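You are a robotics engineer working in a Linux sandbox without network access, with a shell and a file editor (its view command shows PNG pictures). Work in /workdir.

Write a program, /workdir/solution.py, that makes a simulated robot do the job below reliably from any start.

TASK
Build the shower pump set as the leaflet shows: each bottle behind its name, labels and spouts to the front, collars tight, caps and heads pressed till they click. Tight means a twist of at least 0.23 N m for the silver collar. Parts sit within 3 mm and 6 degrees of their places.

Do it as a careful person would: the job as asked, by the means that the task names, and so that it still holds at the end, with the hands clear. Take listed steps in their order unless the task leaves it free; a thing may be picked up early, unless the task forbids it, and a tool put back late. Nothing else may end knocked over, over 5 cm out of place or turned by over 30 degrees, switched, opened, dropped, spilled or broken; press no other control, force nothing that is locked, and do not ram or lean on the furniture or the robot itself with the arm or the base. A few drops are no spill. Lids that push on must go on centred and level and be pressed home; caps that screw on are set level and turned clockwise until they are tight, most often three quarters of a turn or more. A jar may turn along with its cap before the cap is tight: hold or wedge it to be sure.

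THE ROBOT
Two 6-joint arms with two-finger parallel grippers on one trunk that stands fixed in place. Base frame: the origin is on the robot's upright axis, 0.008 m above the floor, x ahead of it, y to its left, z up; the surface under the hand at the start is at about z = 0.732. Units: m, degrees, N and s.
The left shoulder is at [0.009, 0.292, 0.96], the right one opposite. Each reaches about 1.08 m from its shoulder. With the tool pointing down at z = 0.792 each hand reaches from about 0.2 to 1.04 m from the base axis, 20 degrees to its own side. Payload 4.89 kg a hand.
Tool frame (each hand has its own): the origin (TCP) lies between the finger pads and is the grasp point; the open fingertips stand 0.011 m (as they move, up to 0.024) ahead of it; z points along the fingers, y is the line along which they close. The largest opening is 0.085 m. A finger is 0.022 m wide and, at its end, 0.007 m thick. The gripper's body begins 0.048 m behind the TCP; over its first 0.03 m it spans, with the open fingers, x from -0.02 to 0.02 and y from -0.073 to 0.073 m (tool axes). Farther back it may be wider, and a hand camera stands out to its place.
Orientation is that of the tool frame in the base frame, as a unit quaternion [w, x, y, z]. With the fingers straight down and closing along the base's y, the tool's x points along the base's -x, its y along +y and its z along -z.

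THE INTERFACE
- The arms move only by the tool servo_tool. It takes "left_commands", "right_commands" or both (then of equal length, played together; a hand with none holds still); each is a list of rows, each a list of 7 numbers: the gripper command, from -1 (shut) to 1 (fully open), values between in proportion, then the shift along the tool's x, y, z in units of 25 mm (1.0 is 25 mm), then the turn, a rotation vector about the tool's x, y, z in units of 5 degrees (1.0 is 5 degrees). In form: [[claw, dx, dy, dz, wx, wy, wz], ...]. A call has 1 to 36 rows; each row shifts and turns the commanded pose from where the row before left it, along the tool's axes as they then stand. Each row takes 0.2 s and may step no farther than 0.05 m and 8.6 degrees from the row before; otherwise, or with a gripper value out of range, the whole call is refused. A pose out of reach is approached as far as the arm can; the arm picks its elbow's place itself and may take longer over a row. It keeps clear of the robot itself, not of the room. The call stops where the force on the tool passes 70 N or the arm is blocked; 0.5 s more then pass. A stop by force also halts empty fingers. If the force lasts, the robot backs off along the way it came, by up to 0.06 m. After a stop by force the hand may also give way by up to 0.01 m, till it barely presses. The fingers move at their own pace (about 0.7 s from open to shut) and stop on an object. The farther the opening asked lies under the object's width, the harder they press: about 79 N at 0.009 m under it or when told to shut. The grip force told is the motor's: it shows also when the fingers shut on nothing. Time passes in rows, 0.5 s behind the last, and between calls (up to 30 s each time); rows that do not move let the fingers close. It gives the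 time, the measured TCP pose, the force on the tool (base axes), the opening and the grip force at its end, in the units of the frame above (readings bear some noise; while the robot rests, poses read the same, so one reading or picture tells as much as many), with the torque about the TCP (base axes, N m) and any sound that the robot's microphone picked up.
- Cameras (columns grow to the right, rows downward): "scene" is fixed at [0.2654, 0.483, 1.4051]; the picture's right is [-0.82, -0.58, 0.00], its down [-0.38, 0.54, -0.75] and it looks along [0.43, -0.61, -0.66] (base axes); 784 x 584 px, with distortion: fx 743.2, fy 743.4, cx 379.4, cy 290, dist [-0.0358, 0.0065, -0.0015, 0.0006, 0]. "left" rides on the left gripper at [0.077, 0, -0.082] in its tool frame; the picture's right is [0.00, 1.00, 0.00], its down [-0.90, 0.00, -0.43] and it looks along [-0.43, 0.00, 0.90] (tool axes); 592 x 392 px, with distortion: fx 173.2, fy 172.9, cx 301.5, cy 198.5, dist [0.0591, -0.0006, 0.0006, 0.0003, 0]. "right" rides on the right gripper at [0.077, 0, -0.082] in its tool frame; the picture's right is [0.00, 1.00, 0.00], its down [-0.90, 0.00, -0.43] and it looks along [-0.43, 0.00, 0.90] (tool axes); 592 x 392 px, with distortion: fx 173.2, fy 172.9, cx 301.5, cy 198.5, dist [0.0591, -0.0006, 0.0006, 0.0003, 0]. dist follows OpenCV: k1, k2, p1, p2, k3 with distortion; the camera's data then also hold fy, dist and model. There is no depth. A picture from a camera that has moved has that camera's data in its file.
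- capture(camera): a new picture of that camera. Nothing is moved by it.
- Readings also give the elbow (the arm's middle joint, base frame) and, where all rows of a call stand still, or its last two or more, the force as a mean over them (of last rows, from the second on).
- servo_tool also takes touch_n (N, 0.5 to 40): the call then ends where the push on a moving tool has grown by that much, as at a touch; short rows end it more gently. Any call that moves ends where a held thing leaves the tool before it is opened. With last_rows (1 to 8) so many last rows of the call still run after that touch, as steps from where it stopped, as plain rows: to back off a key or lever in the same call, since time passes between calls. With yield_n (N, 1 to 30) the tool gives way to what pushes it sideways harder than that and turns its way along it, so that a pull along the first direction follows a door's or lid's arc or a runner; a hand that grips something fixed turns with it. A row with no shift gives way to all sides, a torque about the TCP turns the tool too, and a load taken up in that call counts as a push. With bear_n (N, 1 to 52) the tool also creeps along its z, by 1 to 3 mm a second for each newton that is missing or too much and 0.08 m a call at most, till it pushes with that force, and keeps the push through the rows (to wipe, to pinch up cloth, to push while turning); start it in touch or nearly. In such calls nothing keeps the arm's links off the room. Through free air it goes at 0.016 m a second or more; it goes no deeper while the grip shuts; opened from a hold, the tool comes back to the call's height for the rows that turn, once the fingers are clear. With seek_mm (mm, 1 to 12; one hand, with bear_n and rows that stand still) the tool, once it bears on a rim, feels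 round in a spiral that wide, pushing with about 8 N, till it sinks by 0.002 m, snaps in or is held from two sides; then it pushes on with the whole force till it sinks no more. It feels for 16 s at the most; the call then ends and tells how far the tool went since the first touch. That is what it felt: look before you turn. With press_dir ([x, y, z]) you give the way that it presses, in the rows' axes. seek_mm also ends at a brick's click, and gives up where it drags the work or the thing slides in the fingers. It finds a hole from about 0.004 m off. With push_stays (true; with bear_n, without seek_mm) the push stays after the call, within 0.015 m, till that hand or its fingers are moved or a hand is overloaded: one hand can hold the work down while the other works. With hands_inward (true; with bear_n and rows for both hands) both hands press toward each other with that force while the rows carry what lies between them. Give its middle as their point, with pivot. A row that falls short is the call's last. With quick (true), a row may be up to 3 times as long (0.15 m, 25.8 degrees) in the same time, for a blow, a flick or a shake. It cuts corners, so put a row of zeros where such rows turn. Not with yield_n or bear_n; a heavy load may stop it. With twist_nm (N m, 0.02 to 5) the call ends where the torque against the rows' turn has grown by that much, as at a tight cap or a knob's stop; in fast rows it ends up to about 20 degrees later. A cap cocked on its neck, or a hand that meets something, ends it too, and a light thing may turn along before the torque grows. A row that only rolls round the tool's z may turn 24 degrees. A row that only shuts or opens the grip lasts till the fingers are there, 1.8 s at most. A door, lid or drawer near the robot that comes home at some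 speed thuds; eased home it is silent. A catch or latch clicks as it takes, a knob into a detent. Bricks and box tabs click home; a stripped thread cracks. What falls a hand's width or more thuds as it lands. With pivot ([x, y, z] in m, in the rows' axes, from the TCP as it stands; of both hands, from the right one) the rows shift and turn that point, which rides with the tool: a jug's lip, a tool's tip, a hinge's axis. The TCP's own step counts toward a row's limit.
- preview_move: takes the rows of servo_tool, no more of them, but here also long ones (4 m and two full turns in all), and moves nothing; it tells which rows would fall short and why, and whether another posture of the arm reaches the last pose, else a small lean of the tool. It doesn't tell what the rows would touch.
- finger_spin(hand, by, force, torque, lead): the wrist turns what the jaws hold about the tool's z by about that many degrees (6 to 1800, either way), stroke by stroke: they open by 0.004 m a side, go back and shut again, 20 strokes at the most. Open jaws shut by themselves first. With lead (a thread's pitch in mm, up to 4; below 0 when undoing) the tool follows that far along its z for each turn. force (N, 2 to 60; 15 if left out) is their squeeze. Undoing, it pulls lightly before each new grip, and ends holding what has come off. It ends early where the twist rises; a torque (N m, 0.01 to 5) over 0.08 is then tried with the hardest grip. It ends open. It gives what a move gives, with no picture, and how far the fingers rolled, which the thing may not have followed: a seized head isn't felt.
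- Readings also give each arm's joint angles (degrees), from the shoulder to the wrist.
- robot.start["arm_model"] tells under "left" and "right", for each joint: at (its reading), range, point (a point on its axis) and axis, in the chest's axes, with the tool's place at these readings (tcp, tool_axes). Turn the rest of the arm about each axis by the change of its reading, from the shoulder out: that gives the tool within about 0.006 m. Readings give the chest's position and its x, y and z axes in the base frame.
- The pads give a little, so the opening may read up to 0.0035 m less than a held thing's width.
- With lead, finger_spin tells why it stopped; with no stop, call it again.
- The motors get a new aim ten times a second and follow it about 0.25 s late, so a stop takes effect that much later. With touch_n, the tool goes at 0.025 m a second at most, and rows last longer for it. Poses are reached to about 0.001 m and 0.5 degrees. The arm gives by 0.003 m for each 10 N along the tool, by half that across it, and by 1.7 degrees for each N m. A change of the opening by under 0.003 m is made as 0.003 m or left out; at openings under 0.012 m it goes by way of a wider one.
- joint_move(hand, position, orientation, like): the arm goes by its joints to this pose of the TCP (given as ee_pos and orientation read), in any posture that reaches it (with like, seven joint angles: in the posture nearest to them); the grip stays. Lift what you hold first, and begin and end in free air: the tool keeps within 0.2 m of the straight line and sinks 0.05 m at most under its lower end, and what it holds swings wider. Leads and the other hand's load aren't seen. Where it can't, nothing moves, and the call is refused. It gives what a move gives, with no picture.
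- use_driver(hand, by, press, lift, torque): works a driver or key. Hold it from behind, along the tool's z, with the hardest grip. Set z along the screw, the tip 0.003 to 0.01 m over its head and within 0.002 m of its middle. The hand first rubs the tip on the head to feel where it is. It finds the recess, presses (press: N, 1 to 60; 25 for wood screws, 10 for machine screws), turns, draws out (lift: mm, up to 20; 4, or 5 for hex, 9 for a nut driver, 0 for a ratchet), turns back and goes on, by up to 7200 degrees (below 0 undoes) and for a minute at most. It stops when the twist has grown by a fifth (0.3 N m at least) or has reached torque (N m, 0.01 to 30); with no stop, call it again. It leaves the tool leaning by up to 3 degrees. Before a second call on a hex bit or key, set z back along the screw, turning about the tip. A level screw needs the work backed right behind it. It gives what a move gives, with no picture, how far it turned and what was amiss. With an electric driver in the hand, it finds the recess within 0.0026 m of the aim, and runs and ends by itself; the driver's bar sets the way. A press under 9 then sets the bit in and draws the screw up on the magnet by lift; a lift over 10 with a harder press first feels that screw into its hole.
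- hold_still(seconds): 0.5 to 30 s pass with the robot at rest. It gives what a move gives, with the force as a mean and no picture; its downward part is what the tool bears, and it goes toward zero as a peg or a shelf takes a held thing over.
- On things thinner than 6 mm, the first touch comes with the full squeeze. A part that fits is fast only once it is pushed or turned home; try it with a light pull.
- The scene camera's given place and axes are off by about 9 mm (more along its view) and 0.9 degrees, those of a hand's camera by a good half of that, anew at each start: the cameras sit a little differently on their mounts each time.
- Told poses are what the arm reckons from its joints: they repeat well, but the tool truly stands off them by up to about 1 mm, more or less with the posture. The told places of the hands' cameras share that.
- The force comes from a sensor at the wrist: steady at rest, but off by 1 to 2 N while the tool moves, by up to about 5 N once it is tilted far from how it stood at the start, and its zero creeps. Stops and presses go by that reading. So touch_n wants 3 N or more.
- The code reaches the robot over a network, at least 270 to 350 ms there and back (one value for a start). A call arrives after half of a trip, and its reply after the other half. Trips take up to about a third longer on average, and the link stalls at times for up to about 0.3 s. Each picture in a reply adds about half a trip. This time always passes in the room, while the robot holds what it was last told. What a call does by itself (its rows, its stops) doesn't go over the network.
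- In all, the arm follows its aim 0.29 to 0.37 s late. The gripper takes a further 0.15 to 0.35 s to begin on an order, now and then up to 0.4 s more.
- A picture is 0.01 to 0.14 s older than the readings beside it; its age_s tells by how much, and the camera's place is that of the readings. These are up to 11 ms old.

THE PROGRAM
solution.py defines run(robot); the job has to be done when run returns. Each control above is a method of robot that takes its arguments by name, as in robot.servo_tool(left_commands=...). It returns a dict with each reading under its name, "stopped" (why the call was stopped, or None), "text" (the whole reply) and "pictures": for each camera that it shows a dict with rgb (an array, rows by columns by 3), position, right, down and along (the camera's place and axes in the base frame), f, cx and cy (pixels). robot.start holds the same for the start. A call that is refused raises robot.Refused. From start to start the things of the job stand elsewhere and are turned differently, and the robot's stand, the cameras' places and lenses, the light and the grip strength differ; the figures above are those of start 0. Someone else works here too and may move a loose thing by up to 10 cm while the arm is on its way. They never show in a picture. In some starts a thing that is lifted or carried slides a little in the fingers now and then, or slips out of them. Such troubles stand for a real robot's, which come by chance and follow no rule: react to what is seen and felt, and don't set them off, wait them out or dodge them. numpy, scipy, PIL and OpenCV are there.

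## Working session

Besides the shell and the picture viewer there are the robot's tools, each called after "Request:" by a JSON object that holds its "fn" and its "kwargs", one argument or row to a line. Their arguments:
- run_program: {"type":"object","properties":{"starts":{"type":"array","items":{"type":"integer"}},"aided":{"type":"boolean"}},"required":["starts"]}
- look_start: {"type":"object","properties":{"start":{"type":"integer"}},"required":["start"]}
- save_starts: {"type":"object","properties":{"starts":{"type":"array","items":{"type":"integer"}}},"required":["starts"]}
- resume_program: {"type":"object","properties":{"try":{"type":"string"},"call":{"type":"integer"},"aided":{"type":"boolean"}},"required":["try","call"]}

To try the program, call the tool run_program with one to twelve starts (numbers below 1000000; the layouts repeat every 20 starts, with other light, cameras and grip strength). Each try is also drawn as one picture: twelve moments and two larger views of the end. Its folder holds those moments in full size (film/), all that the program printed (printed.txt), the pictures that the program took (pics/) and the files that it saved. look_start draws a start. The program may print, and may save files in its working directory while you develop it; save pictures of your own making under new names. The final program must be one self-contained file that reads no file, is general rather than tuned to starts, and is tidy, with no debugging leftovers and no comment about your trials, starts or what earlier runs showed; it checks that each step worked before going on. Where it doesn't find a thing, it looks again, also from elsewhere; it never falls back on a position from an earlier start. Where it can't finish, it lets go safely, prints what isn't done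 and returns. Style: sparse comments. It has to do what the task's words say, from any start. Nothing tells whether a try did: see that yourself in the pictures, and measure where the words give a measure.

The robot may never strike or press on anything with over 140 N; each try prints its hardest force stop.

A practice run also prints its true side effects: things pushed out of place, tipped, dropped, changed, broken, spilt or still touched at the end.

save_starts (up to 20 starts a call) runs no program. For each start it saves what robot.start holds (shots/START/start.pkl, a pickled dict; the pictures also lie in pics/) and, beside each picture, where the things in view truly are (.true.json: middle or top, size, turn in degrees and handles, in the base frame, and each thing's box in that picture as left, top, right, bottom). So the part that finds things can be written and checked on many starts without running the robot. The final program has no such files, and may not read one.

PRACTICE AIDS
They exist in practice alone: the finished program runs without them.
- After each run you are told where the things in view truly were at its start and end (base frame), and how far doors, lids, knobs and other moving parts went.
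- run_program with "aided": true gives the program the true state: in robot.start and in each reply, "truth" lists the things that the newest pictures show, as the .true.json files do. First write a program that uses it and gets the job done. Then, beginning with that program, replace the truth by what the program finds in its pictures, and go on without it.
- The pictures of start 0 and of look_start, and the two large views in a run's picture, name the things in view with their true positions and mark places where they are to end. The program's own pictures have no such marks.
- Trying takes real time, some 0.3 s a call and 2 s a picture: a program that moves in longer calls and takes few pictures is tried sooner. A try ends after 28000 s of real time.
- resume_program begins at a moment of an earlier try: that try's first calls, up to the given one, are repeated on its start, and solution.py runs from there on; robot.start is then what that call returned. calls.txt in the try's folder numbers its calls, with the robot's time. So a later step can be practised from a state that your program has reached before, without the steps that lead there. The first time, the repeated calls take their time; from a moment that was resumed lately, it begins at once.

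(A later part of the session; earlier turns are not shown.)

```bash
cd /workdir && cat src/c_arm.py src/d_plan.py
```

```text
# Moving

DOWN = np.diag([-1.0, 1.0, -1.0])
BALL = lathe((55, 0), (45, -32), (22, -52))[::2] * MM
REST = np.array([0.38, 0.62, 1.08])
WIDE = 0.085
SINK = 8 * MM  # the most in one row, so that a force stop comes in time
GIVE = 0.3 * MM  # for each newton


class Trouble(Exception):
    """A step failed in a way that another attempt may put right."""
    patience = 4


class Mishap(Trouble):
    """Something slipped or was moved."""
    patience = 20


def upright(position, yaw):
    return Pose(position, turn(yaw) @ DOWN)


def tool_yaw(tool):
    return heading(tool.R[:, 1]) - 90


class Arm:
    def __init__(self, robot, name, readings):
        self.robot, self.name, self.side, self.readings = robot, name, SIDES[name], readings
        self.base = np.add(readings['chest position'], readings['arm_model'][name]['point'][0])
        self.opening, self.mount, self.load = WIDE, np.zeros(6), []

    def read(self, key):
        return np.array(self.readings[f'{self.name}_{key}'])

    @property
    def pose(self):
        return Pose(self.read('ee_pos'), Rotation.from_quat(np.roll(self.read('orientation'), -1)).as_matrix())

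    def look(self):
        picture = self.robot.capture(camera=self.name)['pictures'][self.name]
        return View(picture, self.mount, self.pose, self.read('finger_gap'))

    def wrist(self, tool):
        """The wrist's first joint as seen from the arm's base, the link that follows it, and the way the arm points."""
        centre = tool.p - 0.242 * tool.R[:, 2] - self.base
        azimuth = np.arctan2(centre[1], centre[0]) + self.side * np.arcsin(min(0.1333 / np.hypot(*centre[:2]), 1))
        outward = np.array([np.cos(azimuth), np.sin(azimuth), 0])
        link = 0.0997 * unit(tool.R[:, 2] @ outward * UP - tool.R[2, 2] * outward)
        return centre - link, link, outward

    def bulk(self, tool):
        """Points on the wrist's housings."""
        joint, link, outward = self.wrist(tool)
        centres = np.r_[[joint + link], np.linspace(joint, joint @ outward * outward + joint[2] * UP, 3)]
        return (self.base + centres[:, None] + BALL).reshape(-1, 3)

    def posture(self, tool):
        """How much higher the tool could go (below 0 if out of reach), the arm's heading and the wrist's roll."""
        joint, link, outward = self.wrist(tool)
        highest = np.sqrt(max(0.8 ** 2 - (joint @ outward) ** 2, 0))
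        headroom = highest - joint[2] if max(-joint[2], 0) < highest and joint @ outward > 0.15 else -1.0
        return headroom, heading(outward), heading(-link @ tool.R)

    def strain(self, tool, rise):
        """The cost of working at a pose that is left by rising that far."""
        (headroom, _, roll), (joint, _, outward) = self.posture(tool), self.wrist(tool)
        by_other_arm = np.linalg.norm((self.base + joint - REST * (1, -self.side, 1))[:2]) < 0.3
        if headroom < rise or abs(roll) > 160 or tool.tilt < 120 or by_other_arm:
            return np.inf
        return 30 * max(rise + 0.12 - headroom, 0) + 100 * max(0.26 - joint @ outward, 0)

    def line(self, start, end, fractions):
        """Poses between two others, turning the way that doesn't wind the wrist past its stop."""
        ends = []
        for tool in (start, end):
            _, azimuth, roll = self.posture(tool)
            lean = unit(np.cross(tool.R[:, 2], UP)) * np.arccos(np.clip(-tool.R[2, 2], -1, 1))
            yaw = tool_yaw(Pose(R=Rotation.from_rotvec(-lean).as_matrix() @ tool.R))
            ends.append(np.r_[tool.p, lean, azimuth + roll + wrap(yaw - azimuth - roll)])
        between = ends[0] + np.outer(fractions, ends[1] - ends[0])
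        return [Pose(v[:3], Rotation.from_rotvec(v[3:6]).as_matrix() @ turn(v[6]) @ DOWN) for v in between]

    def span(self, start, end):
        """The least number of rows from one pose to another."""
        first = start.inverse() @ self.line(start, end, [0.1])[0]
        return 10 * max(np.linalg.norm(first.p) / 0.045, Rotation.from_matrix(first.R).magnitude() / np.radians(7.5))

    def leg(self, start, end, pace=1.0):
        """Poses a row apart that ease away from the start and in to the end."""
        rows = np.arange(np.ceil(self.span(start, end) / pace + 1)) + 0.5
        speed = np.minimum(np.minimum(rows, rows[::-1]), 1.5)
        return self.line(start, end, speed.cumsum() / speed.sum())

    def row(self, shift=(0, 0, 0), degrees=(0, 0, 0)):
        return np.r_[np.clip(2 * self.opening / WIDE - 1, -1, 1), np.divide(shift, 0.025), np.divide(degrees, 5)].tolist()

    def rows(self, path):
        poses = [self.pose]
        for pose in path:
            count = int(max(self.span(poses[-1], pose) / 1.08, (poses[-1].p[2] - pose.p[2]) / SINK)) + 1
            poses += self.line(poses[-1], pose, np.arange(1, count + 1) / count)
        steps = [a.inverse() @ b for a, b in zip(poses, poses[1:])]
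        return [self.row(step.p, Rotation.from_matrix(step.R).as_rotvec(degrees=True)) for step in steps]

    def servo(self, rows, **limits):
        """Plays the rows; returns whether one of the limits ended them."""
        for first in range(0, len(rows), 36):
            before = self.pose
            reply = self.robot.servo_tool(**{f'{self.name}_commands': rows[first:first + 36]}, **limits)
            self.readings.update(reply)
            self.readings['sounds'].append(reply.get('heard'))
            stopped = reply['stopped'] or ''
            if self.load:
                place(self.load, self.pose @ before.inverse() @ self.load[0].pose)
            if 'left the tool' in stopped and self.load:
                self.load[0].lost, self.load = True, []
                raise Mishap('the part slipped out')
            if 'out of reach' in reply['text'] or 'passed its limit' in stopped or 'left the tool' in stopped or stopped and not limits:
                raise Trouble(stopped or 'a pose was out of reach')
            if stopped:
                return True
        return False

    def go(self, pose, pace=0.6):
        self.servo(self.rows(self.leg(self.pose, pose, pace)))

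    def feel(self, pose, step=2.5 * MM, force=5):
        """Moves slowly to a pose; returns whether a touch ended the move."""
        count = int(np.linalg.norm(pose.p - self.pose.p) / step) + 1
        return self.servo(self.rows(self.line(self.pose, pose, np.arange(1, count + 1) / count)), touch_n=force)

    def grip(self, opening):
        self.opening = max(opening, 0)
        self.servo([self.row()])

    def align(self, goal, point):
        """Brings a point of the tool over its place at the goal, in shrinking steps because of the joints' play."""
        for gain in (0.8, 0.5, 0.35):
            here = self.pose.to_world(point)
            error, twist = (goal.to_world(point) - here)[:2], wrap(tool_yaw(goal) - tool_yaw(self.pose))
            if np.linalg.norm(error) < 0.4 * MM and abs(twist) < 0.3:
                break
            self.servo(self.rows([Pose(here + [*(gain * error), -MM], turn(gain * twist)) @ self.pose.shifted(-here)]))


# Planning

Grip = collections.namedtuple('Grip', 'width z squeeze yaws y play', defaults=(range(0, 360, 15), 0, 10))
GRIPS = {
    'stand': Grip(7.2, 25, 10, (0, 180), 5.5),
    'tray': Grip(41.6, 8, 3, (0, 180)),
    'grate': Grip(13.6, 9, 5),
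    'bottle': Grip(23.8, 106, 5),
    'plate': Grip(46, 2, 6, (0, 180)),
    'cap': Grip(18.6, 4.5, 9),
    'pump': Grip(14, 9, 4),
    'collar': Grip(31.6, 5, 6),
    'head': Grip(21.6, 4, 9, (70, 80, 90, 100, 110, 250, 260, 270, 280, 290)),
}
# The first grip on a fallen part serves to right it, the others to fetch it out of a tight place.
ACROSS, ALONG = (0,), (90,)
FALLEN_GRIPS = {
    'grate': [Grip(5, 4.5, 5, ACROSS, 6, 22)],
    'bottle': [Grip(47.4, 70, 5, ACROSS, 0, 12), Grip(47.4, 25, 5, ACROSS), Grip(23.8, 114, 7, ACROSS)],
    'cap': [Grip(18.6, 12.5, 6, ACROSS, 0, 14), Grip(18.6, 2, 6, ACROSS), Grip(20.5, 10.2, 6, ALONG)],
    'pump': [Grip(14, 20, 7, ACROSS, 0, 16), Grip(12, -15, 7, ACROSS), Grip(5.4, -55, 4, ACROSS), Grip(5.4, -98, 4, ACROSS)],
    'collar': [Grip(31.6, 10.5, 6, ACROSS, 0, 14), Grip(31.6, 0, 6, ACROSS), Grip(31.6, 15, 6, ACROSS), Grip(15.6, 7.8, 6, ALONG)],
    'head': [Grip(56.6, 16, 5, ACROSS, -17.5, 12), Grip(20.8, 10, 6, ALONG)],
}
HEADWAY = 20 * MM


def grip_on(thing):
    return FALLEN_GRIPS[thing.kind][thing.grip] if thing.fallen else GRIPS[thing.kind]


def width(thing):
    return grip_on(thing).width * MM * thing.scale


def gape(thing):
    return width(thing) + grip_on(thing).play * MM


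def fallen_grasps(thing):
    """Grasps that lean towards the side that a quarter turn will bring to the top, or any way if it is only moved."""
    grip, (_, spout, top) = grip_on(thing), thing.pose.R.T
    pinch, floor = thing.to_world(np.array([0, grip.y, grip.z]) * MM), thing.corners[:, 2].min()
    behind = Pose(-fingertip(width(thing)) * UP)
    if thing.kind == 'grate':
        return [(0, Pose(thing.pose.to_local(pinch) + x * X, turn(90, X) @ turn(yaw)) @ behind)
                for x in (-0.025, 0.025) for yaw in (0, 180)]
    ways = [heading(top)] if thing.pose.tilt < 135 else heading(spout) + np.arange(90, 450, 180 if thing.kind == 'head' else 45)
    found = []
    for way, lean, yaw in itertools.product(np.add(ways, grip.yaws), (-30, 0, 35, 55), (0, 180)):
        tips = pinch - turn(way) @ X * lean * MM / 9
        tips[2] = max(floor + 2 * MM, pinch[2] - 9 * MM) + 11 * MM * np.sin(np.radians(abs(lean)))
        tool = Pose(tips, turn(way) @ turn(lean, Y) @ turn(yaw) @ DOWN) @ behind
        found.append((abs(lean) / 30, thing.pose.inverse() @ tool))
    return found


def rolled(thing, grasp):
    """How a fallen thing is turned once the hand has swung over to lean the other way; None if the grasp can't do that."""
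    back = -(thing.pose @ grasp).R[:, 2]
    if thing.kind == 'grate' or back[2] < 0.85:
        angle = 66 if thing.kind == 'grate' else thing.pose.tilt if thing.pose.tilt < 135 else 90
        return turn(angle, unit(np.cross(back, UP))) @ thing.pose.R
    return None


def grasps(thing):
    """Tool poses in the thing's frame, each with the cost of its lean."""
    grip = GRIPS[thing.kind]
    for yaw, lean in itertools.product(grip.yaws, [0] if thing.kind == 'collar' else range(-40, 41, 10)):
        corner = 8 * np.cos(np.radians(lean)) + 11 * np.sin(np.radians(abs(lean)))
        pad = Pose(np.array([0, grip.y * thing.scale, grip.z * thing.scale + corner]) * MM,
                   turn(yaw) @ DOWN @ turn(lean, Y))
        yield abs(lean / 10) ** 1.4, pad @ Pose((8 * MM - fingertip(width(thing))) * UP)


def hand_points(gap):
    """Points on the fingers and on the rest of the hand."""
    clouds = []
    for k, box in enumerate(hand_boxes(gap).reshape(-1, 3, 2)):
        spacing = (4 if k < 2 else 8 if k < 11 else 16) * MM
        grid = np.array(list(itertools.product(*(np.linspace(a, b, int((b - a) / spacing) + 2) for a, b in box))))
        grid = grid[np.isclose(grid[:, :, None], box).any((1, 2))]
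        clouds.append(np.r_[grid, grid * [1, -1, 1]])
    return np.vstack(clouds[:2]), np.vstack(clouds[2:])


def cloud(things):
    return np.vstack([np.zeros((0, 3))] + [thing.to_world(thing.shape.points) for thing in things])


class Clutter:
    """A height map of things on the table, widened by each of several margins."""
    STEP, ORIGIN, SIZE = 2 * MM, np.array([0.1, -0.9]), (650, 900)
    MARGINS, COSTS = (1, 2, 3, 5, 9), np.array([np.inf, 12, 4, 2, 0.7])

    def __init__(self, things, table):
        heights = np.full(self.SIZE, table, np.float32)
        for thing in things:
            for piece in thing.shape.pieces:
                hull = ConvexHull(thing.to_world(piece))
                (i0, j0), (i1, j1) = self.cells(hull.min_bound), self.cells(hull.max_bound)
                xy = self.ORIGIN + np.dstack(np.mgrid[i0:i1 + 1, j0:j1 + 1]) * self.STEP
                rim, roof = ConvexHull(hull.points[:, :2]).equations, hull.equations[hull.equations[:, 2] > 0.2]
                inside = (xy @ rim[:, :2].T + rim[:, 2]).max(2) < 0
                top = (-(xy @ roof[:, :2].T + roof[:, 3]) / roof[:, 2]).min(2)
                heights[i0:i1 + 1, j0:j1 + 1] = np.maximum(heights[i0:i1 + 1, j0:j1 + 1], top * inside)
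        discs = [cv2.getStructuringElement(cv2.MORPH_ELLIPSE, (2 * margin + 1,) * 2) for margin in self.MARGINS]
        self.maps = np.array([cv2.dilate(heights, disc) for disc in discs])

    def cells(self, points):
        return np.clip(np.round((points[..., :2] - self.ORIGIN) / self.STEP), 0, np.subtract(self.SIZE, 1)).astype(int)

    def depths(self, points):
        """For each margin, how far the points have to rise to be clear."""
        i, j = self.cells(points).T
        return (self.maps[:, i, j] - points[:, 2]).max(1)

    def rise(self, points):
        return max(self.depths(points)[-1] + HEADWAY, 0)

    def crowding(self, points):
        return self.COSTS[self.depths(points) > 0].sum()


def cheapest(options, extra):
    """Of (cost, option) pairs, the option whose cost plus its extra cost is least, or None if none can be done."""
    best, choice = np.inf, None
    for cost, option in sorted(options, key=lambda pair: pair[0]):
        if cost >= best:
            break
        cost += extra(option)
        if cost < best:
            best, choice = cost, option
    return choice


def route(arm, end, clutter, cruise, pace):
    """A path that rises, crosses over the clutter no lower than `cruise` where reach allows, and sinks to the end."""
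    start = arm.pose
    points = np.vstack([*hand_points(max(arm.opening, arm.read('finger_gap'))), start.to_local(cloud(arm.load))])

    @functools.cache
    def crossing(via):
        path = [start] + (arm.leg(start, via, pace) + arm.leg(via, end, pace) if via else arm.leg(start, end, pace))
        floor, ceiling = [], []
        for pose in path:
            away = min(np.linalg.norm((pose.p - other.p)[:2]) + 0.05 * np.linalg.norm(pose.R - other.R) for other in (start, end))
            floor.append(pose.p[2] + HEADWAY + clutter.depths(np.r_[pose.to_world(points), arm.bulk(pose)])[min(int(away / 0.012) + 1, 4)])
            ceiling.append(pose.p[2] + arm.posture(pose)[0] + HEADWAY / 2)
        pinch = max(*np.subtract(floor, ceiling), 0) / 2
        floor = ndimage.maximum_filter1d([start.p[2], *np.maximum(floor, cruise), end.p[2]], 3)[1:-1]
        arch = np.minimum(np.maximum.accumulate(floor), np.maximum.accumulate(floor[::-1])[::-1])
        path = [Pose([*pose.p[:2], min(z, top + pinch)], pose.R) for pose, z, top in zip(path, arch, ceiling)]
        return 200 * (arch.max() - max(cruise, start.p[2], end.p[2])) / pace ** 3 + 5000 * pinch if pinch < 0.75 * HEADWAY else np.inf, path

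    shifts = [0 * UP] + [turn(yaw)[:, 0] * 0.12 for yaw in range(0, 360, 45)]
    vias = [Pose(p + shift, R) for p in np.linspace(start.p, end.p, 3) for shift in shifts for R in (start.R, end.R)]
    options = [(arm.span(start, end), False)] + [(arm.span(start, via) + arm.span(via, end) + 5, via) for via in vias]
    via = cheapest(options, lambda via: crossing(via)[0])
    if via is None:
        raise Trouble('there is no clear way')
    path = crossing(via)[1]
    return arm.leg(start, path[0], 0.7 * pace) + path + path[-1:] + arm.leg(path[-1], end, 0.7 * pace)


def propped(thing, table):
    return thing.corners[:, 2].min() > table + 2.5 * MM or thing.pose.tilt > 3 and not thing.fallen


def free_spots(thing, others, edge, arms):
    """Poses on the table for a thing, each with a cost for being far from the arms and close to other things."""
    near = [other.to_world(other.shape.points[::2]) for other in others]
    points, firsts = np.vstack(near), np.cumsum([0] + [len(n) for n in near[:-1]])
    wanted = np.array([0.12 if other.fallen else dict(head=0.085, cap=0.06, collar=0.06).get(other.kind, 0.05) for other in others])
    outline = thing.shape.corners * thing.scale
    if thing.fallen:
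        outline = circle(np.ptp(outline, axis=0).max() / 2, 0)
    is_stand = thing.kind == 'stand'
    wanted += 0.04 * (not is_stand)
    tall = thing.shape.pieces[1] * thing.scale if is_stand else outline
    work = np.array([(x, ROW_Y, 0) for x in SLOT_X]) * MM * thing.scale * is_stand

    def gaps(pose, box):
        local = pose.to_local(points)[:, :2]
        return np.minimum.reduceat(np.linalg.norm(local - np.clip(local, box.min(0)[:2], box.max(0)[:2]), axis=1), firsts)

    def awkwardness(pose):
        far = sum(np.maximum(np.linalg.norm((pose.to_world(work) - arm.base)[:, :2], axis=1) - 0.82, 0).sum() for arm in arms)
        return 150 * far + 20 * (np.maximum(1 - gaps(pose, tall) / wanted, 0) ** 2).sum()

    spots = [(awkwardness(thing.pose), thing.pose)] if is_stand and not propped(thing, edge.p[2]) else []
    step, side, yaws = (0.015, 0.25, range(-90, 91, 15)) if np.ptp(outline[:, 0]) > 0.1 and not thing.fallen else (0.06, 0.45, [0])
    for x, y, yaw in itertools.product(np.arange(0.44, 0.78, step), np.arange(-side, side, step), yaws):
        pose = Pose([x, y, edge.p[2]], turn(thing.pose.yaw + yaw))
        inset, room = edge.to_local(pose.to_world(outline))[:, 1].min(), gaps(pose, outline)
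        if inset > 0.02 and room.min() > 0.015:
            effort = 2 + 10 * np.linalg.norm(pose.p - thing.pose.p) + abs(yaw) / 15 + 30 * max(0.15 - inset, 0)
            spots.append((effort + awkwardness(pose) + 200 * np.maximum(0.04 - room, 0).sum(), pose))
    return sorted(spots, key=lambda spot: spot[0])[:40]
```

```bash
cd /workdir && sed -n 1,340p src/e_job.py
```

```text
# The job

# Where parts go, in the leaflet's order and in mm from the stand: their heights when set on and when home,
# how far above the first they meet their seat, and the turns that they may have.
Seat = collections.namedtuple('Seat', 'xs y rest home entry yaws', defaults=(range(0, 360, 30),))
SEATS = {
    'tray': Seat((0,), RECESS_Y, 14, 14, 4, (0, 180)),
    'grate': Seat((0,), RECESS_Y, 18, 18, 12.5, (0, 180)),
    'bottle': Seat(SLOT_X, ROW_Y, 14, 14, 22),
    'plate': Seat((0,), ROW_Y, 114, 114, 24, (0, 180)),
    'cap': Seat(POST_X, ROW_Y, 125.5, 124, 9),
    'pump': Seat(SLOT_X, ROW_Y, 137.5, 137.5, 28),
    'collar': Seat(SLOT_X, ROW_Y, 137, 127.8, 29),
    'head': Seat(SLOT_X, ROW_Y, 173, 166.5, 3, (0,)),
}
LARGE_THINGS = dict(stand=1, plate=1, grate=1, tray=1)
OTHER_THINGS = dict(rack=1, bottle=3, head=3, collar=3, cap=2)
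LOOKOUTS = ((0.52, -0.03, 0), (0.52, 0.14, 80), (0.76, 0.14, 80), (0.78, -0.02, 0), (0.76, -0.2, -80), (0.52, -0.2, -80))
TABLE_AREA = (0.25, 1.1, -0.7, 0.55)
NUDGES = (0, 1, 1, 1, 0, 1.7, 1.7, 1.7, 0, 2.4, 2.4, 2.4)
SEEN, SURE = 0.35, 0.48
ASKEW = 3.5
TIGHT_NM = 0.36
SNAPS = ('cap', 'head')


def level(pose, z):
    return Pose([*pose.p[:2], z], turn(pose.yaw))


class Job:
    def __init__(self, robot):
        self.robot, self.readings = robot, dict(robot.start, sounds=[])
        self.arms = [Arm(robot, name, self.readings) for name in SIDES]
        self.steps = [(kind, slot) for kind, seat in SEATS.items() for slot in range(len(seat.xs))]
        self.things, self.built, self.homes, self.failed = [], [], {}, []
        self.table = self.scale = self.edge = self.stand = self.first_sight = self.chosen = None
        self.thread, self.has_room = 1000, False

    # Finding things

    def tour(self, back=0.0):
        """Pictures of the whole table from both hands."""
        views = []
        for arm in self.arms:
            arm.opening = WIDE
            if self.edge:
                self.park(arm)
        for x, y, yaw in LOOKOUTS:
            rows = [arm.rows(arm.leg(arm.pose, upright([x - back, y + 0.22 * arm.side, 1.02], yaw))) for arm in self.arms]
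            count = max(map(len, rows))
            left, right = (own + [arm.row()] * (count - len(own)) for arm, own in zip(self.arms, rows))
            for k in range(0, count, 36):
                self.readings.update(self.robot.servo_tool(left_commands=left[k:k + 36], right_commands=right[k:k + 36]))
                if self.readings['stopped']:
                    raise Trouble(self.readings['stopped'])
            views += [arm.look() for arm in self.arms]
        return views

    def survey(self, back):
        views = self.tour(back)
        by_hand = [[view for view in views if view.mount is arm.mount] for arm in self.arms]
        for own in by_hand:
            own[0].mount[:] = 0
            fit_mount(own, spread(3, 3, 3, 0.4, 0.4, 0.4))
        overhead = Overhead(views, TABLE_AREA)
        self.table = max(np.arange(0.72, 0.78, 0.004), key=lambda z: (abs(overhead.edges(z)) ** 4).sum()) - 0.009
        self.scale = max(np.arange(0.88, 1.13, 0.02), key=lambda scale: sum(
            overhead.search(Thing(kind, Pose(self.table * UP), scale), 1)[0][0] for kind in ('plate', 'tray')))
        leaflet = Thing('leaflet', *straight_edge(views, (0.78, 1.12, -0.65, 0.55), self.table, np.arange(1, 1.21, 0.05)))
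        for wanted in (LARGE_THINGS, LARGE_THINGS | OTHER_THINGS):
            self.things = [leaflet]
            for kind, count in wanted.items():
                self.discover(kind, count, overhead)
            self.table, self.stand = calibrate(self.things[1:], views, self.table), self.things[1]
            self.scale, self.built = self.stand.scale, [self.stand]
            overhead.levels.clear()
        for own in by_hand:
            fit_mount(own, spread(1, 1, 1))
        for hole in self.rack_holes():
            pump = Thing('pump', hole, self.scale)
            pump.pose = fit([pump], views, self.things, spread(2, 2))[1]
            self.things.append(pump)
        self.edge = straight_edge(views, (0.2, 0.55, -0.55, 0.55), self.table, [1.6])[0]
        for thing in self.things:
            thing.colour = colour_of(thing, views, self.things)
        for view in views:
            note_patches(self.things, view)
        self.first_sight = views, [copy.copy(thing) for thing in self.things]

    def discover(self, kind, count, overhead):
        for shown, pose in sightings([Thing(kind, Pose(self.table * UP), self.scale)], overhead, self.things, 2 * count + 4):
            thing = Thing(kind, pose, self.scale)
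            if shown > SEEN and not any(thing.overlaps(other) for other in self.things):
                self.things.append(thing)
                if len(self.loose(kind)) == count:
                    return
        raise Trouble(f'a {kind} was not found')

    def rack_holes(self):
        return [self.loose('rack')[0].pose @ Pose(np.array([x, 0, RACK_TOP]) * MM * self.scale) for x in RACK_X]

    def loose(self, kind):
        return [thing for thing in self.things if thing.kind == kind and thing not in self.built]

    def group(self, thing):
        """A thing and what rides on it."""
        if thing is not self.stand:
            return [thing]
        loose = self.besides(self.built + [held for arm in self.arms for held in arm.load[:1]])
        return self.built + [part for part in loose if self.on_stand(part, part.pose) and propped(part, self.table) and not part.lost]

    def besides(self, group):
        return [thing for thing in self.things if thing not in group]

    def track(self, thing, views):
        """Brings a thing's pose up to date, searching round it if need be; returns whether it was seen."""
        group = self.group(thing)
        shown, pose = fit(group, views, self.things, spread(2, 2, yaw=2 * thing.shows_turn), Pose(thing.pose.p))
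        if shown < 0.6:
            low, high = thing.corners.min(0) - 0.16, thing.corners.max(0) + 0.16
            overhead = Overhead(views, (low[0], high[0], low[1], high[1]))
            for elsewhere, new in sightings(group, overhead, self.besides(group), 4)[:1]:
                if elsewhere > max(shown + 0.15, SEEN + 0.07):
                    shown, pose = elsewhere, new
                    forget_label(thing)
        if shown > SEEN - 0.08:
            place(group, pose)
        return shown > SEEN - 0.08

    def look(self, arm):
        """A picture from the hand; things that are plainly no longer in their places are sought in it."""
        view = arm.look()
        for thing in self.besides(self.built + arm.load):
            near = np.linalg.norm(thing.pose.p - view.camera.p) < 0.38
            if near and thing.kind != 'leaflet' and not thing.lost and not propped(thing, self.table):
                found = match(thing, view, self.things)
                if len(found.points) > 0.7 * len(thing.edges(view.camera.p)[0]) and found.hits < 0.12 * found.weight.sum():
                    self.track(thing, [view])
        note_patches(self.things, view)
        return view

    def look_round(self, spot, height):
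        """Three pictures of a spot from different sides."""
        arm = min(self.arms, key=lambda arm: np.linalg.norm(arm.base - spot) - len(arm.load))
        if not arm.load:
            arm.opening = 0.06
        clutter, views = Clutter(self.besides(arm.load), self.table), []
        points = np.vstack([*hand_points(arm.opening), arm.pose.to_local(cloud(arm.load))])
        for yaw in (-80, 0, 80):
            for back in np.arange(0, 0.4, 0.03):
                tool = upright([*(spot + back * unit(arm.base - spot))[:2], self.table + height], yaw)
                tool = tool.raised(clutter.rise(tool.to_world(points)))
                if arm.strain(tool, 0.02) < np.inf:
                    self.travel(arm, tool)
                    views.append(self.look(arm))
                    break
        return views

    def scenery(self, thing, pose):
        """How much of a find beside the stand the first pictures showed already, where nothing stood then."""
        if self.on_stand(thing, pose):
            return 0
        return max(fit([Thing(thing.kind, pose, self.scale)], *self.first_sight, spread(1, 1, 1))[0] - 0.15, 0)

    def perches(self, thing):
        """The holes and the seat that a part may have dropped into."""
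        kind, slot = self.steps[0] if self.steps else (None, 0)
        yaws = range(0, 360, 12) if kind == 'head' else [0]
        seats = [self.stand.pose @ self.seat(kind, slot, yaw) for yaw in yaws if kind == thing.kind]
        taken = [other.pose.p for other in self.besides([thing]) if other.kind == thing.kind]
        return [pose for pose in seats + self.rack_holes() * (thing.kind == 'pump') if all(np.linalg.norm(pose.p - p) > 0.01 for p in taken)]

    def finds(self, thing, views, centre=None, reach=None):
        """Likely poses of a lost thing round a spot, or else all over the table, best first."""
        group, area, perches, ledges = self.group(thing), TABLE_AREA, self.perches(thing), [0]
        if reach:
            area = (centre[0] - reach, centre[0] + reach, centre[1] - reach, centre[1] + reach)
            perches = [pose for pose in perches if np.linalg.norm((pose.p - centre)[:2]) < reach]
            ledges = [0] if thing is self.stand else LEDGES
        found = views and landings(group, views, self.besides(group), self.table + np.multiply(ledges, MM * self.scale), area, perches)
        return ranked((shown - self.scenery(thing, pose), pose) for shown, pose in found)

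    def locate(self, thing):
        """Seeks a lost thing round where it last was, then all over the table, and checks each find from close by."""
        group, spot, thing.lost = self.group(thing), thing.middle, True
        size, checked = np.ptp(thing.shape.corners, axis=0).max(), []
        best = SEEN, None
        guess = thing.resting(spot, turn(thing.pose.yaw), self.table)
        for reach in (0.25, None):
            place(group, guess)
            views = self.look_round(spot, 0.24) if reach else self.tour()
            if thing is not self.stand:
                self.track(self.stand, views)
            for shown, pose in self.finds(thing, views, spot, reach):
                place(group, pose)
                if shown > SEEN - 0.08 and best[0] < SURE and all(np.linalg.norm(thing.middle - middle) > 0.02 for middle in checked):
                    checked.append(thing.middle)
                    close = views[:3] * bool(reach) + self.look_round(thing.middle, min(0.1 + size, 0.18))
                    best = ranked([best] + self.finds(thing, close, thing.middle, 0.03 + size))[0]
                    log(f'  LOCATE {thing.kind} {shown:.2f} at {(pose.p*1e3).round()} best {best[0]:.2f}', best[1] and f'tilt {best[1].tilt:.0f} at {(best[1].p*1e3).round()}', f'views {[v.n for v in close]}')
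            if best[0] >= SURE:
                break
        place(group, best[1] or guess)
        if not best[1]:
            raise Trouble(f'the {thing.kind} was not found')
        thing.lost, thing.fallen, thing.grip = False, thing.pose.tilt > 30, 0
        forget_label(thing)

    def find(self, arm, thing):
        """Brings a thing's pose up to date; returns the hand's last picture."""
        view = self.look(arm)
        if self.track(thing, [view]):
            return view
        self.locate(thing)
        return self.look(arm)

    # Handling things

    def park(self, arm):
        rest = upright(REST * (1, arm.side, 1), 0)
        if np.linalg.norm(arm.pose.p - rest.p) > 0.05:
            arm.servo(arm.rows(route(arm, rest, Clutter(self.besides(arm.load), self.table), rest.p[2], 1)))

    def travel(self, arm, end):
        for other in self.arms:
            if other is not arm:
                self.park(other)
        cruise, pace = self.table + 0.17, 1
        if arm.load:
            cruise = min(arm.pose.p[2] - arm.load[0].corners[:, 2].min() + self.table + 0.035, end.p[2] + 0.015)
            pace = 0.5 if self.stand in arm.load else 0.7
        if np.linalg.norm((end.p - arm.pose.p)[:2]) < 0.02:
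            cruise = end.p[2]
        arm.servo(arm.rows(route(arm, end, Clutter(self.besides(arm.load), self.table), cruise, pace)))

    def efforts(self, things):
        """A function for what it costs an arm to hold one of these things, by a grasp, at a pose."""
        everything = Clutter(self.things, self.table)
        around = {thing: Clutter(self.besides(self.group(thing)), self.table) for thing in things}
        fingers, body = hand_points(gape(things[0]))
        outline = things[0].pose.to_local(cloud(self.group(things[0])))

        @functools.cache
        def access(thing, pose, grasp):
            tool = pose @ grasp
            cost = (everything if pose is thing.pose else around[thing]).crowding(tool.to_world(body) - 2 * MM * UP)
            if self.on_stand(thing, pose) and pose.tilt < 30:
                facing = tool.R[:, 1] @ self.stand.pose.R[:, 0]
                cost += 2 * (1 - abs(facing)) + 0.5 * (1 + facing)
            else:
                cost += around[thing].crowding(tool.to_world(fingers))
            return cost, tool, around[thing].rise(np.r_[tool.to_world(np.r_[fingers, body]), pose.to_world(outline)])

        def effort(arm, thing, grasp, pose):
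            if arm.strain(pose @ grasp, 0) == np.inf:
                return np.inf
            cost, tool, rise = access(thing, pose, grasp)
            return cost + arm.strain(tool, rise) + around[thing].crowding(arm.bulk(tool) - 10 * MM * UP)

        return effort

    def plan(self, things, goals):
        """The best arm, thing, grasp and goal, given the (cost, pose) goals for each thing and grasp."""
        effort, options = self.efforts(things), []
        for thing, arm in itertools.product(things, self.arms):
            for lean, grasp in fallen_grasps(thing) if thing.fallen else grasps(thing):
                first = lean + effort(arm, thing, grasp, thing.pose)
                for cost, goal in goals(thing, grasp) if first < np.inf else ():
                    options.append((first + cost + np.linalg.norm(goal.p - thing.pose.p), (arm, thing, grasp, goal)))

        def doubt(arm, _, grasp, goal):
            return 3 * sum(arm is other and np.linalg.norm((goal @ grasp).R - (end @ hold).R) < 0.8 for other, _, hold, end in self.failed)

        self.chosen = cheapest(options, lambda option: effort(*option) + doubt(*option))
        return self.chosen

    def on_stand(self, thing, pose):
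        return thing is not self.stand and (abs(self.stand.to_local(pose.p)[:2]) < (0.125, 0.066)).all()

    def hover(self, arm, thing, pose, grasp):
        """The tool's pose where it and the thing are just clear above a place."""
        group, tool = self.group(thing), pose @ grasp
        points = np.r_[tool.to_world(np.vstack(hand_points(gape(thing)))), pose.to_world(thing.pose.to_local(cloud(group)))]
        return tool.raised(min(Clutter(self.besides(group), self.table).rise(points), arm.posture(tool)[0]))

    def pick(self, arm, thing, grasp):
        """Grips a thing; returns False if it is no longer where the grasp was planned."""
        tool = thing.pose @ grasp
        arm.opening = gape(thing)
        clear = Clutter(self.things, self.table).rise(tool.to_world(np.vstack(hand_points(arm.opening))))
        self.travel(arm, tool.raised(min(max(clear, self.table + 0.17 - tool.p[2]), arm.posture(tool)[0])))
        self.find(arm, thing)
        tool = thing.pose @ grasp
        if np.linalg.norm((tool.p - arm.pose.p)[:2]) > 0.01 or np.linalg.norm(tool.R - arm.pose.R) > 0.16:
            return False
        arm.go(tool.raised(min(clear, arm.pose.p[2] - tool.p[2])))
        if arm.feel(tool, 5 * MM) and arm.pose.p[2] > tool.p[2] + 2 * MM:
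            arm.go(tool.raised(min(clear, arm.posture(tool)[0])))
            thing.lost = True
            raise Trouble(f'the hand met something on its way to the {thing.kind}')
        self.track(thing, [arm.look()])
        if np.linalg.norm((thing.pose @ grasp).p - tool.p) > 0.004:
            return False
        arm.grip(width(thing) - grip_on(thing).squeeze * MM)
        if arm.read('finger_force') < 4:
            arm.grip(arm.opening - 3 * MM)
        if arm.read('finger_force') < 4 or not -5 * MM < arm.read('finger_gap') - width(thing) < 2 * MM:
            arm.grip(gape(thing))
            raise Trouble(f'the {thing.kind} was not gripped')
        arm.load = self.group(thing)
        if not self.on_stand(thing, thing.pose):
            self.homes[thing] = thing.pose
        twist = wrap(tool_yaw(arm.pose) - tool_yaw(thing.pose @ grasp)) * (len(grip_on(thing).yaws) == 2)
        across = arm.pose.R[:, 1]
        place(arm.load, Pose(thing.pose.p + across * (across @ (arm.pose.p - (thing.pose @ grasp).p)), turn(twist) @ thing.pose.R))
        return True

    def release(self, arm):
        thing = arm.load[0]
        arm.load = []
        arm.grip(gape(thing) - 2 * MM)
        self.withdraw(arm)

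    def withdraw(self, arm):
        clear = Clutter(self.things, self.table).rise(arm.pose.to_world(np.vstack(hand_points(arm.opening))))
        arm.go(arm.pose.raised(max(min(clear, arm.posture(arm.pose)[0]), 0)), 0.5)

    def held_at(self, arm, view):
        """The tool's pose in the frame of what it holds, as the picture shows it."""
        pads = Pose(arm.pose.to_world((fingertip(arm.read('finger_gap')) - 8 * MM) * UP), turn(tool_yaw(arm.pose)))
        spin = 1.0 * arm.load[0].shows_turn
        firm = fit(arm.load, [view], self.things, spread(0.7, 0.3, 0.3, 0.3, 0.7, spin), pads)
        sunk = fit(arm.load, [view], self.things, spread(0.5, 0.3, 3, 0.3, 0.6, spin), pads)
        swung = fit(arm.load, [view], self.things, spread(4, 0.3, 4, 0.3, 6, 4 * spin), pads)
        best = sunk if sunk[1].p[2] < arm.load[0].pose.p[2] - 1.7 * MM and sunk[0] > firm[0] else firm
        place(arm.load, swung[1] if swung[0] > max(best[0] + 0.15, 0.45) else best[1])
        return arm.load[0].pose.inverse() @ arm.pose
```

```bash
cd /workdir && sed -n 341,680p src/e_job.py
```

```text
    def set_down(self, arm, goal):
        thing = arm.load[0]
        self.travel(arm, self.hover(arm, thing, goal, thing.pose.inverse() @ arm.pose))
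        tool = goal @ self.held_at(arm, self.look(arm))
        if thing.kind != 'pump' and any(Thing(thing.kind, goal, self.scale).overlaps(other) for other in self.besides(arm.load)):
            raise Trouble(f'the place for the {thing.kind} is taken')
        arm.go(tool.raised(arm.pose.p[2] - tool.p[2] - 5 * MM))
        if arm.feel(tool.raised(8 * MM), 5 * MM):
            raise Trouble(f'the {thing.kind} met something on its way down')
        arm.feel(tool.raised(-4 * MM), 2 * MM)
        place(arm.load, goal)
        self.release(arm)

    def relocate(self, thing):
        """Brings a thing to a roomy spot that both arms reach."""
        for _ in range(4):
            spots = free_spots(thing, self.besides(self.group(thing)), self.edge, self.arms)
            if not spots or spots[0][1] is thing.pose:
                return
            choice = self.plan([thing], lambda *_: [spot for spot in spots if spot[1] is not thing.pose])
            if not choice:
                raise Trouble(f'the {thing.kind} cannot be reached')
            arm, _, grasp, goal = choice
            if self.pick(arm, thing, grasp):
                self.set_down(arm, goal)
                self.find(arm, thing)
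                return

    def right(self, thing):
        """Gives a fallen part a quarter turn towards standing, or else makes room for that."""
        thing.grip = 0
        spots = free_spots(thing, self.besides([thing]), self.edge, self.arms)[:20]
        effort, fingers = self.efforts([thing]), hand_points(width(thing))[0]
        leaning = [grasp for _, grasp in fallen_grasps(thing) if rolled(thing, grasp) is not None]
        if thing.kind == 'pump':
            leaning = [grasp for grasp in leaning if grasp.tilt > 125]

        def places(R):
            for (cost, spot), yaw in itertools.product(spots, range(0, 360, 45)):
                yield cost, thing.resting(spot.p, turn(yaw) @ R, self.table)

        def turned(_, grasp):
            R = rolled(thing, grasp)
            if R is None or thing.kind == 'pump':
                return []
            dip = max(2 * MM - (thing.resting(UP, R, 0) @ grasp).to_world(fingers)[:, 2].min(), 0)
            return [(cost, pose.raised(dip)) for cost, pose in places(R)]

        choice = self.plan([thing], turned)
        if not choice:
            handy = [(cost + min(effort(arm, thing, grasp, pose) for arm in self.arms for grasp in leaning), pose)
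                     for cost, pose in places(thing.pose.R)]
            for thing.grip in range(len(FALLEN_GRIPS[thing.kind]) if thing.pose.tilt < 135 or thing.kind == 'head' else 1):
                choice = self.plan([thing], lambda *_: handy)
                if choice:
                    break
        if not choice:
            thing.grip = 0
            self.make_room(thing)
        elif self.pick(*choice[:3]):
            self.set_down(choice[0], choice[3])
            self.locate(thing)

    def make_room(self, thing):
        def distance(other):
            return np.linalg.norm((cloud([other]) - thing.middle)[:, :2], axis=1).min()

        movable = [other for other in self.besides(self.built[1:] + [thing]) if other.kind in GRIPS and other.kind != 'pump']
        if distance(min(movable, key=distance)) > 0.12:
            raise Trouble(f'the {thing.kind} cannot be reached')
        self.relocate(min(movable, key=distance))

    # Fitting parts

    def seat(self, kind, slot, yaw=0):
        seat = SEATS[kind]
        return Pose(np.array([seat.xs[slot], seat.y, seat.rest]) * MM * self.scale, turn(yaw))

    def sight(self, view, kind, seat):
        """Where a part has to go, going by the stand and by the part that it sits on."""
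        place(self.built, level(self.stand.pose, self.table))
        shown, pose = fit(self.built, [view], self.things, spread(2, 2, 1, 0.2, 0.2, 1), self.stand.pose @ seat)
        if shown < SEEN - 0.08:
            raise Trouble('the stand is not where it was')
        place(self.built, pose)
        goal = pose @ seat
        kinds = dict(pump=['bottle'], collar=['pump'], head=['pump', 'collar']).get(kind, [])
        below = [part for part in self.built if part.kind in kinds and np.linalg.norm((part.pose.p - goal.p)[:2]) < 0.01]
        if below:
            support = fit(below, [view], self.things, spread(0.7, 0.7, 0, 0.2, 0.2, 0.3), goal)[1]
            goal.p = support.to_world(support.to_local(goal.p) * UP)
        return goal

    def insert(self, arm, part, seat):
        entry = SEATS[part.kind].entry * MM * self.scale
        for _ in range(3):
            self.travel(arm, self.hover(arm, part, self.stand.pose @ seat, part.pose.inverse() @ arm.pose))
            view = self.find(arm, self.stand)
            grasp = self.held_at(arm, view)
            if np.linalg.norm(((self.stand.pose @ seat @ grasp).p - arm.pose.p)[:2]) < 0.012:
                break
        tool = self.sight(view, part.kind, seat) @ grasp
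        ready, touches = entry + 11 * MM, []
        arm.go(tool.raised(max(arm.pose.p[2] - tool.p[2] - 8 * MM, ready)))
        if arm.pose.p[2] > tool.p[2] + ready + 4 * MM and arm.feel(tool.raised(ready), 5 * MM):
            raise Trouble(f'the {part.kind} met something above its seat')
        slack = 8 * MM if part.kind == 'head' else min(entry / 2, 8 * MM)
        for attempt, nudge in enumerate(NUDGES):
            view = self.look(arm)
            grasp = self.held_at(arm, view)
            tool = self.sight(view, part.kind, seat).shifted(turn(137 * attempt)[0] * nudge * MM) @ grasp
            if arm.span(arm.pose, Pose([*tool.p[:2], arm.pose.p[2]], tool.R)) > 0.1:
                arm.go(tool.raised(ready))
            arm.align(tool, grasp.inverse().p)
            arm.feel(arm.pose.raised(tool.p[2] - arm.pose.p[2] - 4 * MM))
            if 2 * MM < arm.pose.p[2] - tool.p[2] < entry - 3 * MM:
                arm.feel(arm.pose.raised(tool.p[2] - arm.pose.p[2] - 6 * MM), force=12)
            touches.append(arm.pose.p[2])
            above, sank = touches[-1] - tool.p[2], max(touches) - touches[-1] > 0.8 * entry
            if above < slack or sank and above < 8 * MM:
                if part.kind not in SNAPS or self.push(arm, part) or arm.pose.p[2] < tool.p[2] - 5 * MM:
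                    return
            arm.go(tool.raised(ready))
        raise Trouble(f'the {part.kind} does not go into its seat')

    def tighten(self, arm, collar):
        """Screws a collar down in strokes, slowly near the end, until the wrist feels the twist."""
        arm.load, turned, sunk, snug, twist = [], 0, 0.0, False, 0.0
        square = upright(collar.to_world(GRIPS['collar'].z * MM * UP), tool_yaw(arm.pose)).raised(fingertip(width(collar)))
        if np.linalg.norm((square.p - arm.pose.p) * (1, 1, 0.5)) > 1.5 * MM or arm.pose.tilt < 178:
            arm.grip(gape(collar))
            arm.go(square)
        idle, top = arm.read('ft_torque')[2], arm.pose.p[2]
        arm.grip(width(collar) - 10 * MM)
        while twist < TIGHT_NM and turned < 2200:
            room, before = arm.posture(arm.pose)[2] + 160, arm.pose.p[2]
            if room < 20 - 18 * snug:
                arm.servo([arm.row(-4 * MM * UP)])
                arm.grip(gape(collar) - 3 * MM)
                arm.servo([arm.row((before - top + sunk) * UP)] + [arm.row(degrees=(room - 320) / 16 * UP)] * 16)
                arm.grip(width(collar) - 10 * MM)
                continue
            if snug:
                arm.servo([arm.row(degrees=0.7 * UP)] * 2, bear_n=10)
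            else:
                free = self.thread - 150 - turned
                step, span = (10, min(room - 10, free)) if free > 10 else (3, min(room - 10, 108))
                snug = arm.servo([arm.row(degrees=step * UP)] * int(span / step), bear_n=10, twist_nm=0.2)
            turned += room - 160 - arm.posture(arm.pose)[2] + snug * 20
            sunk += before - arm.pose.p[2]
            twist = arm.read('ft_torque')[2] - idle
            snug = snug or twist > 0.15
        arm.servo([arm.row(-4 * MM * UP)])
        log(f'  TIGHT {twist:.2f} turned {turned:.0f} sunk {sunk*1e3:.1f}')
        tight = twist >= TIGHT_NM and sunk > (SEATS['collar'].rest - SEATS['collar'].home - 3.5) * MM * self.scale
        if not tight:
            self.readings.update(self.robot.finger_spin(hand=arm.name, by=-min(turned + 90, 1500), force=40, lead=-3, torque=1))
        arm.grip(gape(collar) - 3 * MM)
        self.withdraw(arm)
        if not tight:
            raise Trouble('the collar did not screw down')
        self.thread = turned

    @property
    def clicked(self):
        return 'snap' in str(self.readings['sounds'])

    def push(self, arm, part):
        """Bears down harder and harder until the part clicks or the hand has gone too far; returns whether it clicked."""
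        seat, down = SEATS[part.kind], -UP @ arm.pose.R
        idle, top, force = arm.read('contact_force')[2], arm.pose.p[2], 0
        for _ in range(10):
            sunk = (top - arm.pose.p[2]) / MM
            on_rim = part.kind == 'head' and arm.load and force > 17 and sunk < 1
            if self.clicked or on_rim or force > 56 or sunk > seat.rest - seat.home + 4:
                break
            arm.servo([arm.row(down * GIVE * min(59 - force, 14) / 3)] * 3)
            force = arm.read('contact_force')[2] - idle
        arm.servo([arm.row(-down * GIVE * force / 2)] * 2)
        log(f'  PUSH {part.kind} {force:.0f} {self.clicked}')
        return self.clicked

    def press(self, arm, part):
        top = [*part.pose.p[:2], part.corners[:, 2].max() + fingertip(0)]
        options = [(5 * (other is not arm) + abs(yaw) / 90, (other, upright(top, tool_yaw(arm.pose) + yaw)))
                   for other in self.arms for yaw in (0, 90, -90)]
        arm, tool = cheapest(options, lambda option: option[0].strain(option[1], 0.03)) or options[0][1]
        arm.grip(0)
        self.travel(arm, tool.raised(HEADWAY))
        arm.align(tool, fingertip(0) * UP)
        arm.feel(arm.pose.raised(tool.p[2] - arm.pose.p[2] - 8 * MM))
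        self.push(arm, part)
        arm.go(arm.pose.raised(0.03))
        if not self.clicked:
            raise Trouble(f'the {part.kind} did not click')
        return arm

    def inspect(self, arm, part, seat):
        """Checks that a part sits in its seat; returns how far it is turned there."""
        view, swivels = self.look(arm), part.kind == 'head'
        goal, slack = self.sight(view, part.kind, seat), spread(1.5, 1.5, 0.5, 0.3, 0.3, 2 * part.shows_turn)
        guesses = [level(part.pose, goal.p[2])] + [goal @ Pose(R=turn(yaw)) for yaw in range(-40, 41, 4)] * swivels
        shown, part.pose = ranked(fit([Thing(part.kind, guess, self.scale)], [view], self.besides([part]), slack) for guess in guesses)[0]
        off = goal.inverse() @ part.pose
        if shown < SEEN - 0.12 or np.linalg.norm(off.p) > 3 * MM or part.shows_turn and not swivels and abs(off.yaw) > ASKEW + 1:
            if not self.clicked:
                part.lost = shown < SEEN - 0.12
                raise Trouble(f'the {part.kind} does not sit right')
            off.p[:] = 0
        part.pose = goal @ level(off, 0)
        return off.yaw

    def straighten(self, head):
        """Turns a head that has clicked until its spout points to the front."""
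        goal = Pose(head.pose.p, self.stand.pose.R)
        if abs(wrap(head.pose.yaw - goal.yaw)) < ASKEW:
            return
        choice = self.plan([head], lambda *_: [(0, goal)])
        if choice and self.pick(*choice[:3]):
            arm, tool = choice[0], Pose(head.pose.p, goal.R) @ head.pose.inverse() @ choice[0].pose
            try:
                arm.servo(arm.rows(arm.leg(arm.pose, tool, 0.2)), twist_nm=0.3)
            finally:
                self.release(arm)
            if abs(self.inspect(arm, head, self.stand.pose.inverse() @ goal)) < ASKEW:
                return
        raise Trouble('a spout does not point to the front')

    def read_label(self, bottle):
        """The turn that brings the label to the front; sides not yet seen are looked at while it may be on them."""
        for yaw in QUARTERS:
            if not bottle.patches[yaw] and not bottle.patches[label_turn(bottle)]:
                self.look_round(bottle.to_world(-0.14 * Y @ turn(yaw)), 0.2)
        return label_turn(bottle)

    def parts_for(self, kind, slot):
        if kind != 'bottle':
            return [part for part in self.loose(kind) if self.on_stand(part, part.pose)] or self.loose(kind)
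        bottles = sorted((thing for thing in self.things if thing.kind == kind), key=lambda bottle: -warmth(bottle.colour))
        names = [self.stand.patches[name] for name in range(3)]
        ranks = [np.median(name) for name in names] if all(names) else [1, 0, -1]
        return [bottles[sum(other > ranks[slot] for other in ranks)]]

    def install(self, kind, slot):
        if kind == 'bottle' and not self.has_room or propped(self.stand, self.table):
            self.relocate(self.stand)
            self.has_room = True
        for attempt in range(6):
            parts = self.parts_for(kind, slot)
            ready = [part for part in parts if not part.fallen] or parts * (kind == 'pump')
            yaws = [self.read_label(ready[0])] if ready and kind == 'bottle' else SEATS[kind].yaws
            choice = ready and self.plan(ready, lambda *_: [(0, self.stand.pose @ self.seat(kind, slot, yaw)) for yaw in yaws])
            if choice:
                break
            if parts[0].fallen:
                self.right(parts[0])
            else:
                self.relocate(parts[0] if attempt % 2 and kind != 'pump' else self.stand)
        else:
            raise Trouble(f'no arm can bring the {kind} to its place')
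        arm, part, grasp, goal = choice
        seat = self.stand.pose.inverse() @ goal
        if not self.pick(arm, part, grasp):
            raise Mishap(f'the {kind} has moved')
        self.readings['sounds'].clear()
        if kind != 'collar' or np.linalg.norm((part.pose.p - goal.p) * (1, 1, 0.5)) > 4 * MM:
            self.insert(arm, part, seat)
        home = seat.raised((SEATS[kind].home - SEATS[kind].rest) * MM * self.scale)
        if kind == 'collar':
            self.tighten(arm, part)
            part.pose = self.sight(self.look(arm), kind, home)
        else:
            self.release(arm)
            part.fallen = False
            self.inspect(arm, part, home if self.clicked else seat)
        if kind == 'bottle' and self.read_label(part) != round(seat.yaw) % 360:
            raise Trouble('the label is not at the front')
        if kind in SNAPS and not self.clicked:
            self.inspect(self.press(arm, part), part, home)
        self.built.append(part)

    def put_back(self, arm):
        if arm.load:
            self.set_down(arm, self.homes[arm.load[0]])

    def let_go(self, arm):
        if arm.load:
            arm.feel(arm.pose.raised(self.table - arm.pose.p[2]))
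            self.release(arm)

    def persist(self, action):
        """Puts things in order and tries again until the action works or the same trouble has come too often."""
        troubles, self.failed = [], []
        while True:
            try:
                for arm in self.arms:
                    self.put_back(arm)
                for thing in self.things:
                    if thing.lost:
                        self.locate(thing)
                return action(len(troubles))
            except Trouble as trouble:
                troubles.append(str(trouble))
                if troubles.count(str(trouble)) == trouble.patience:
                    raise
                if self.chosen and not isinstance(trouble, Mishap):
                    self.failed.append(self.chosen)
                print(f'Trying again: {trouble}.')

    def work(self):
        if not self.built:
            self.persist(lambda attempt: self.survey(0.03 * (attempt % 4)))
        while self.steps:
            self.persist(lambda _: self.install(*self.steps[0]))
            self.steps.pop(0)
        for head in self.built[-3:]:
            self.persist(lambda _: self.straighten(head))


def run(robot):
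    job = Job(robot)
    try:
        job.work()
    except (Trouble, robot.Refused) as trouble:
        print(f'Stopped: {trouble}. Not fitted:', ', '.join(f'{kind} {slot + 1}' for kind, slot in job.steps))
    for arm, step in itertools.product(job.arms, (job.put_back, job.let_go)):
        with contextlib.suppress(Trouble, robot.Refused):
            step(arm)
    for arm in job.arms:
        with contextlib.suppress(Trouble, robot.Refused):
            job.park(arm)
```

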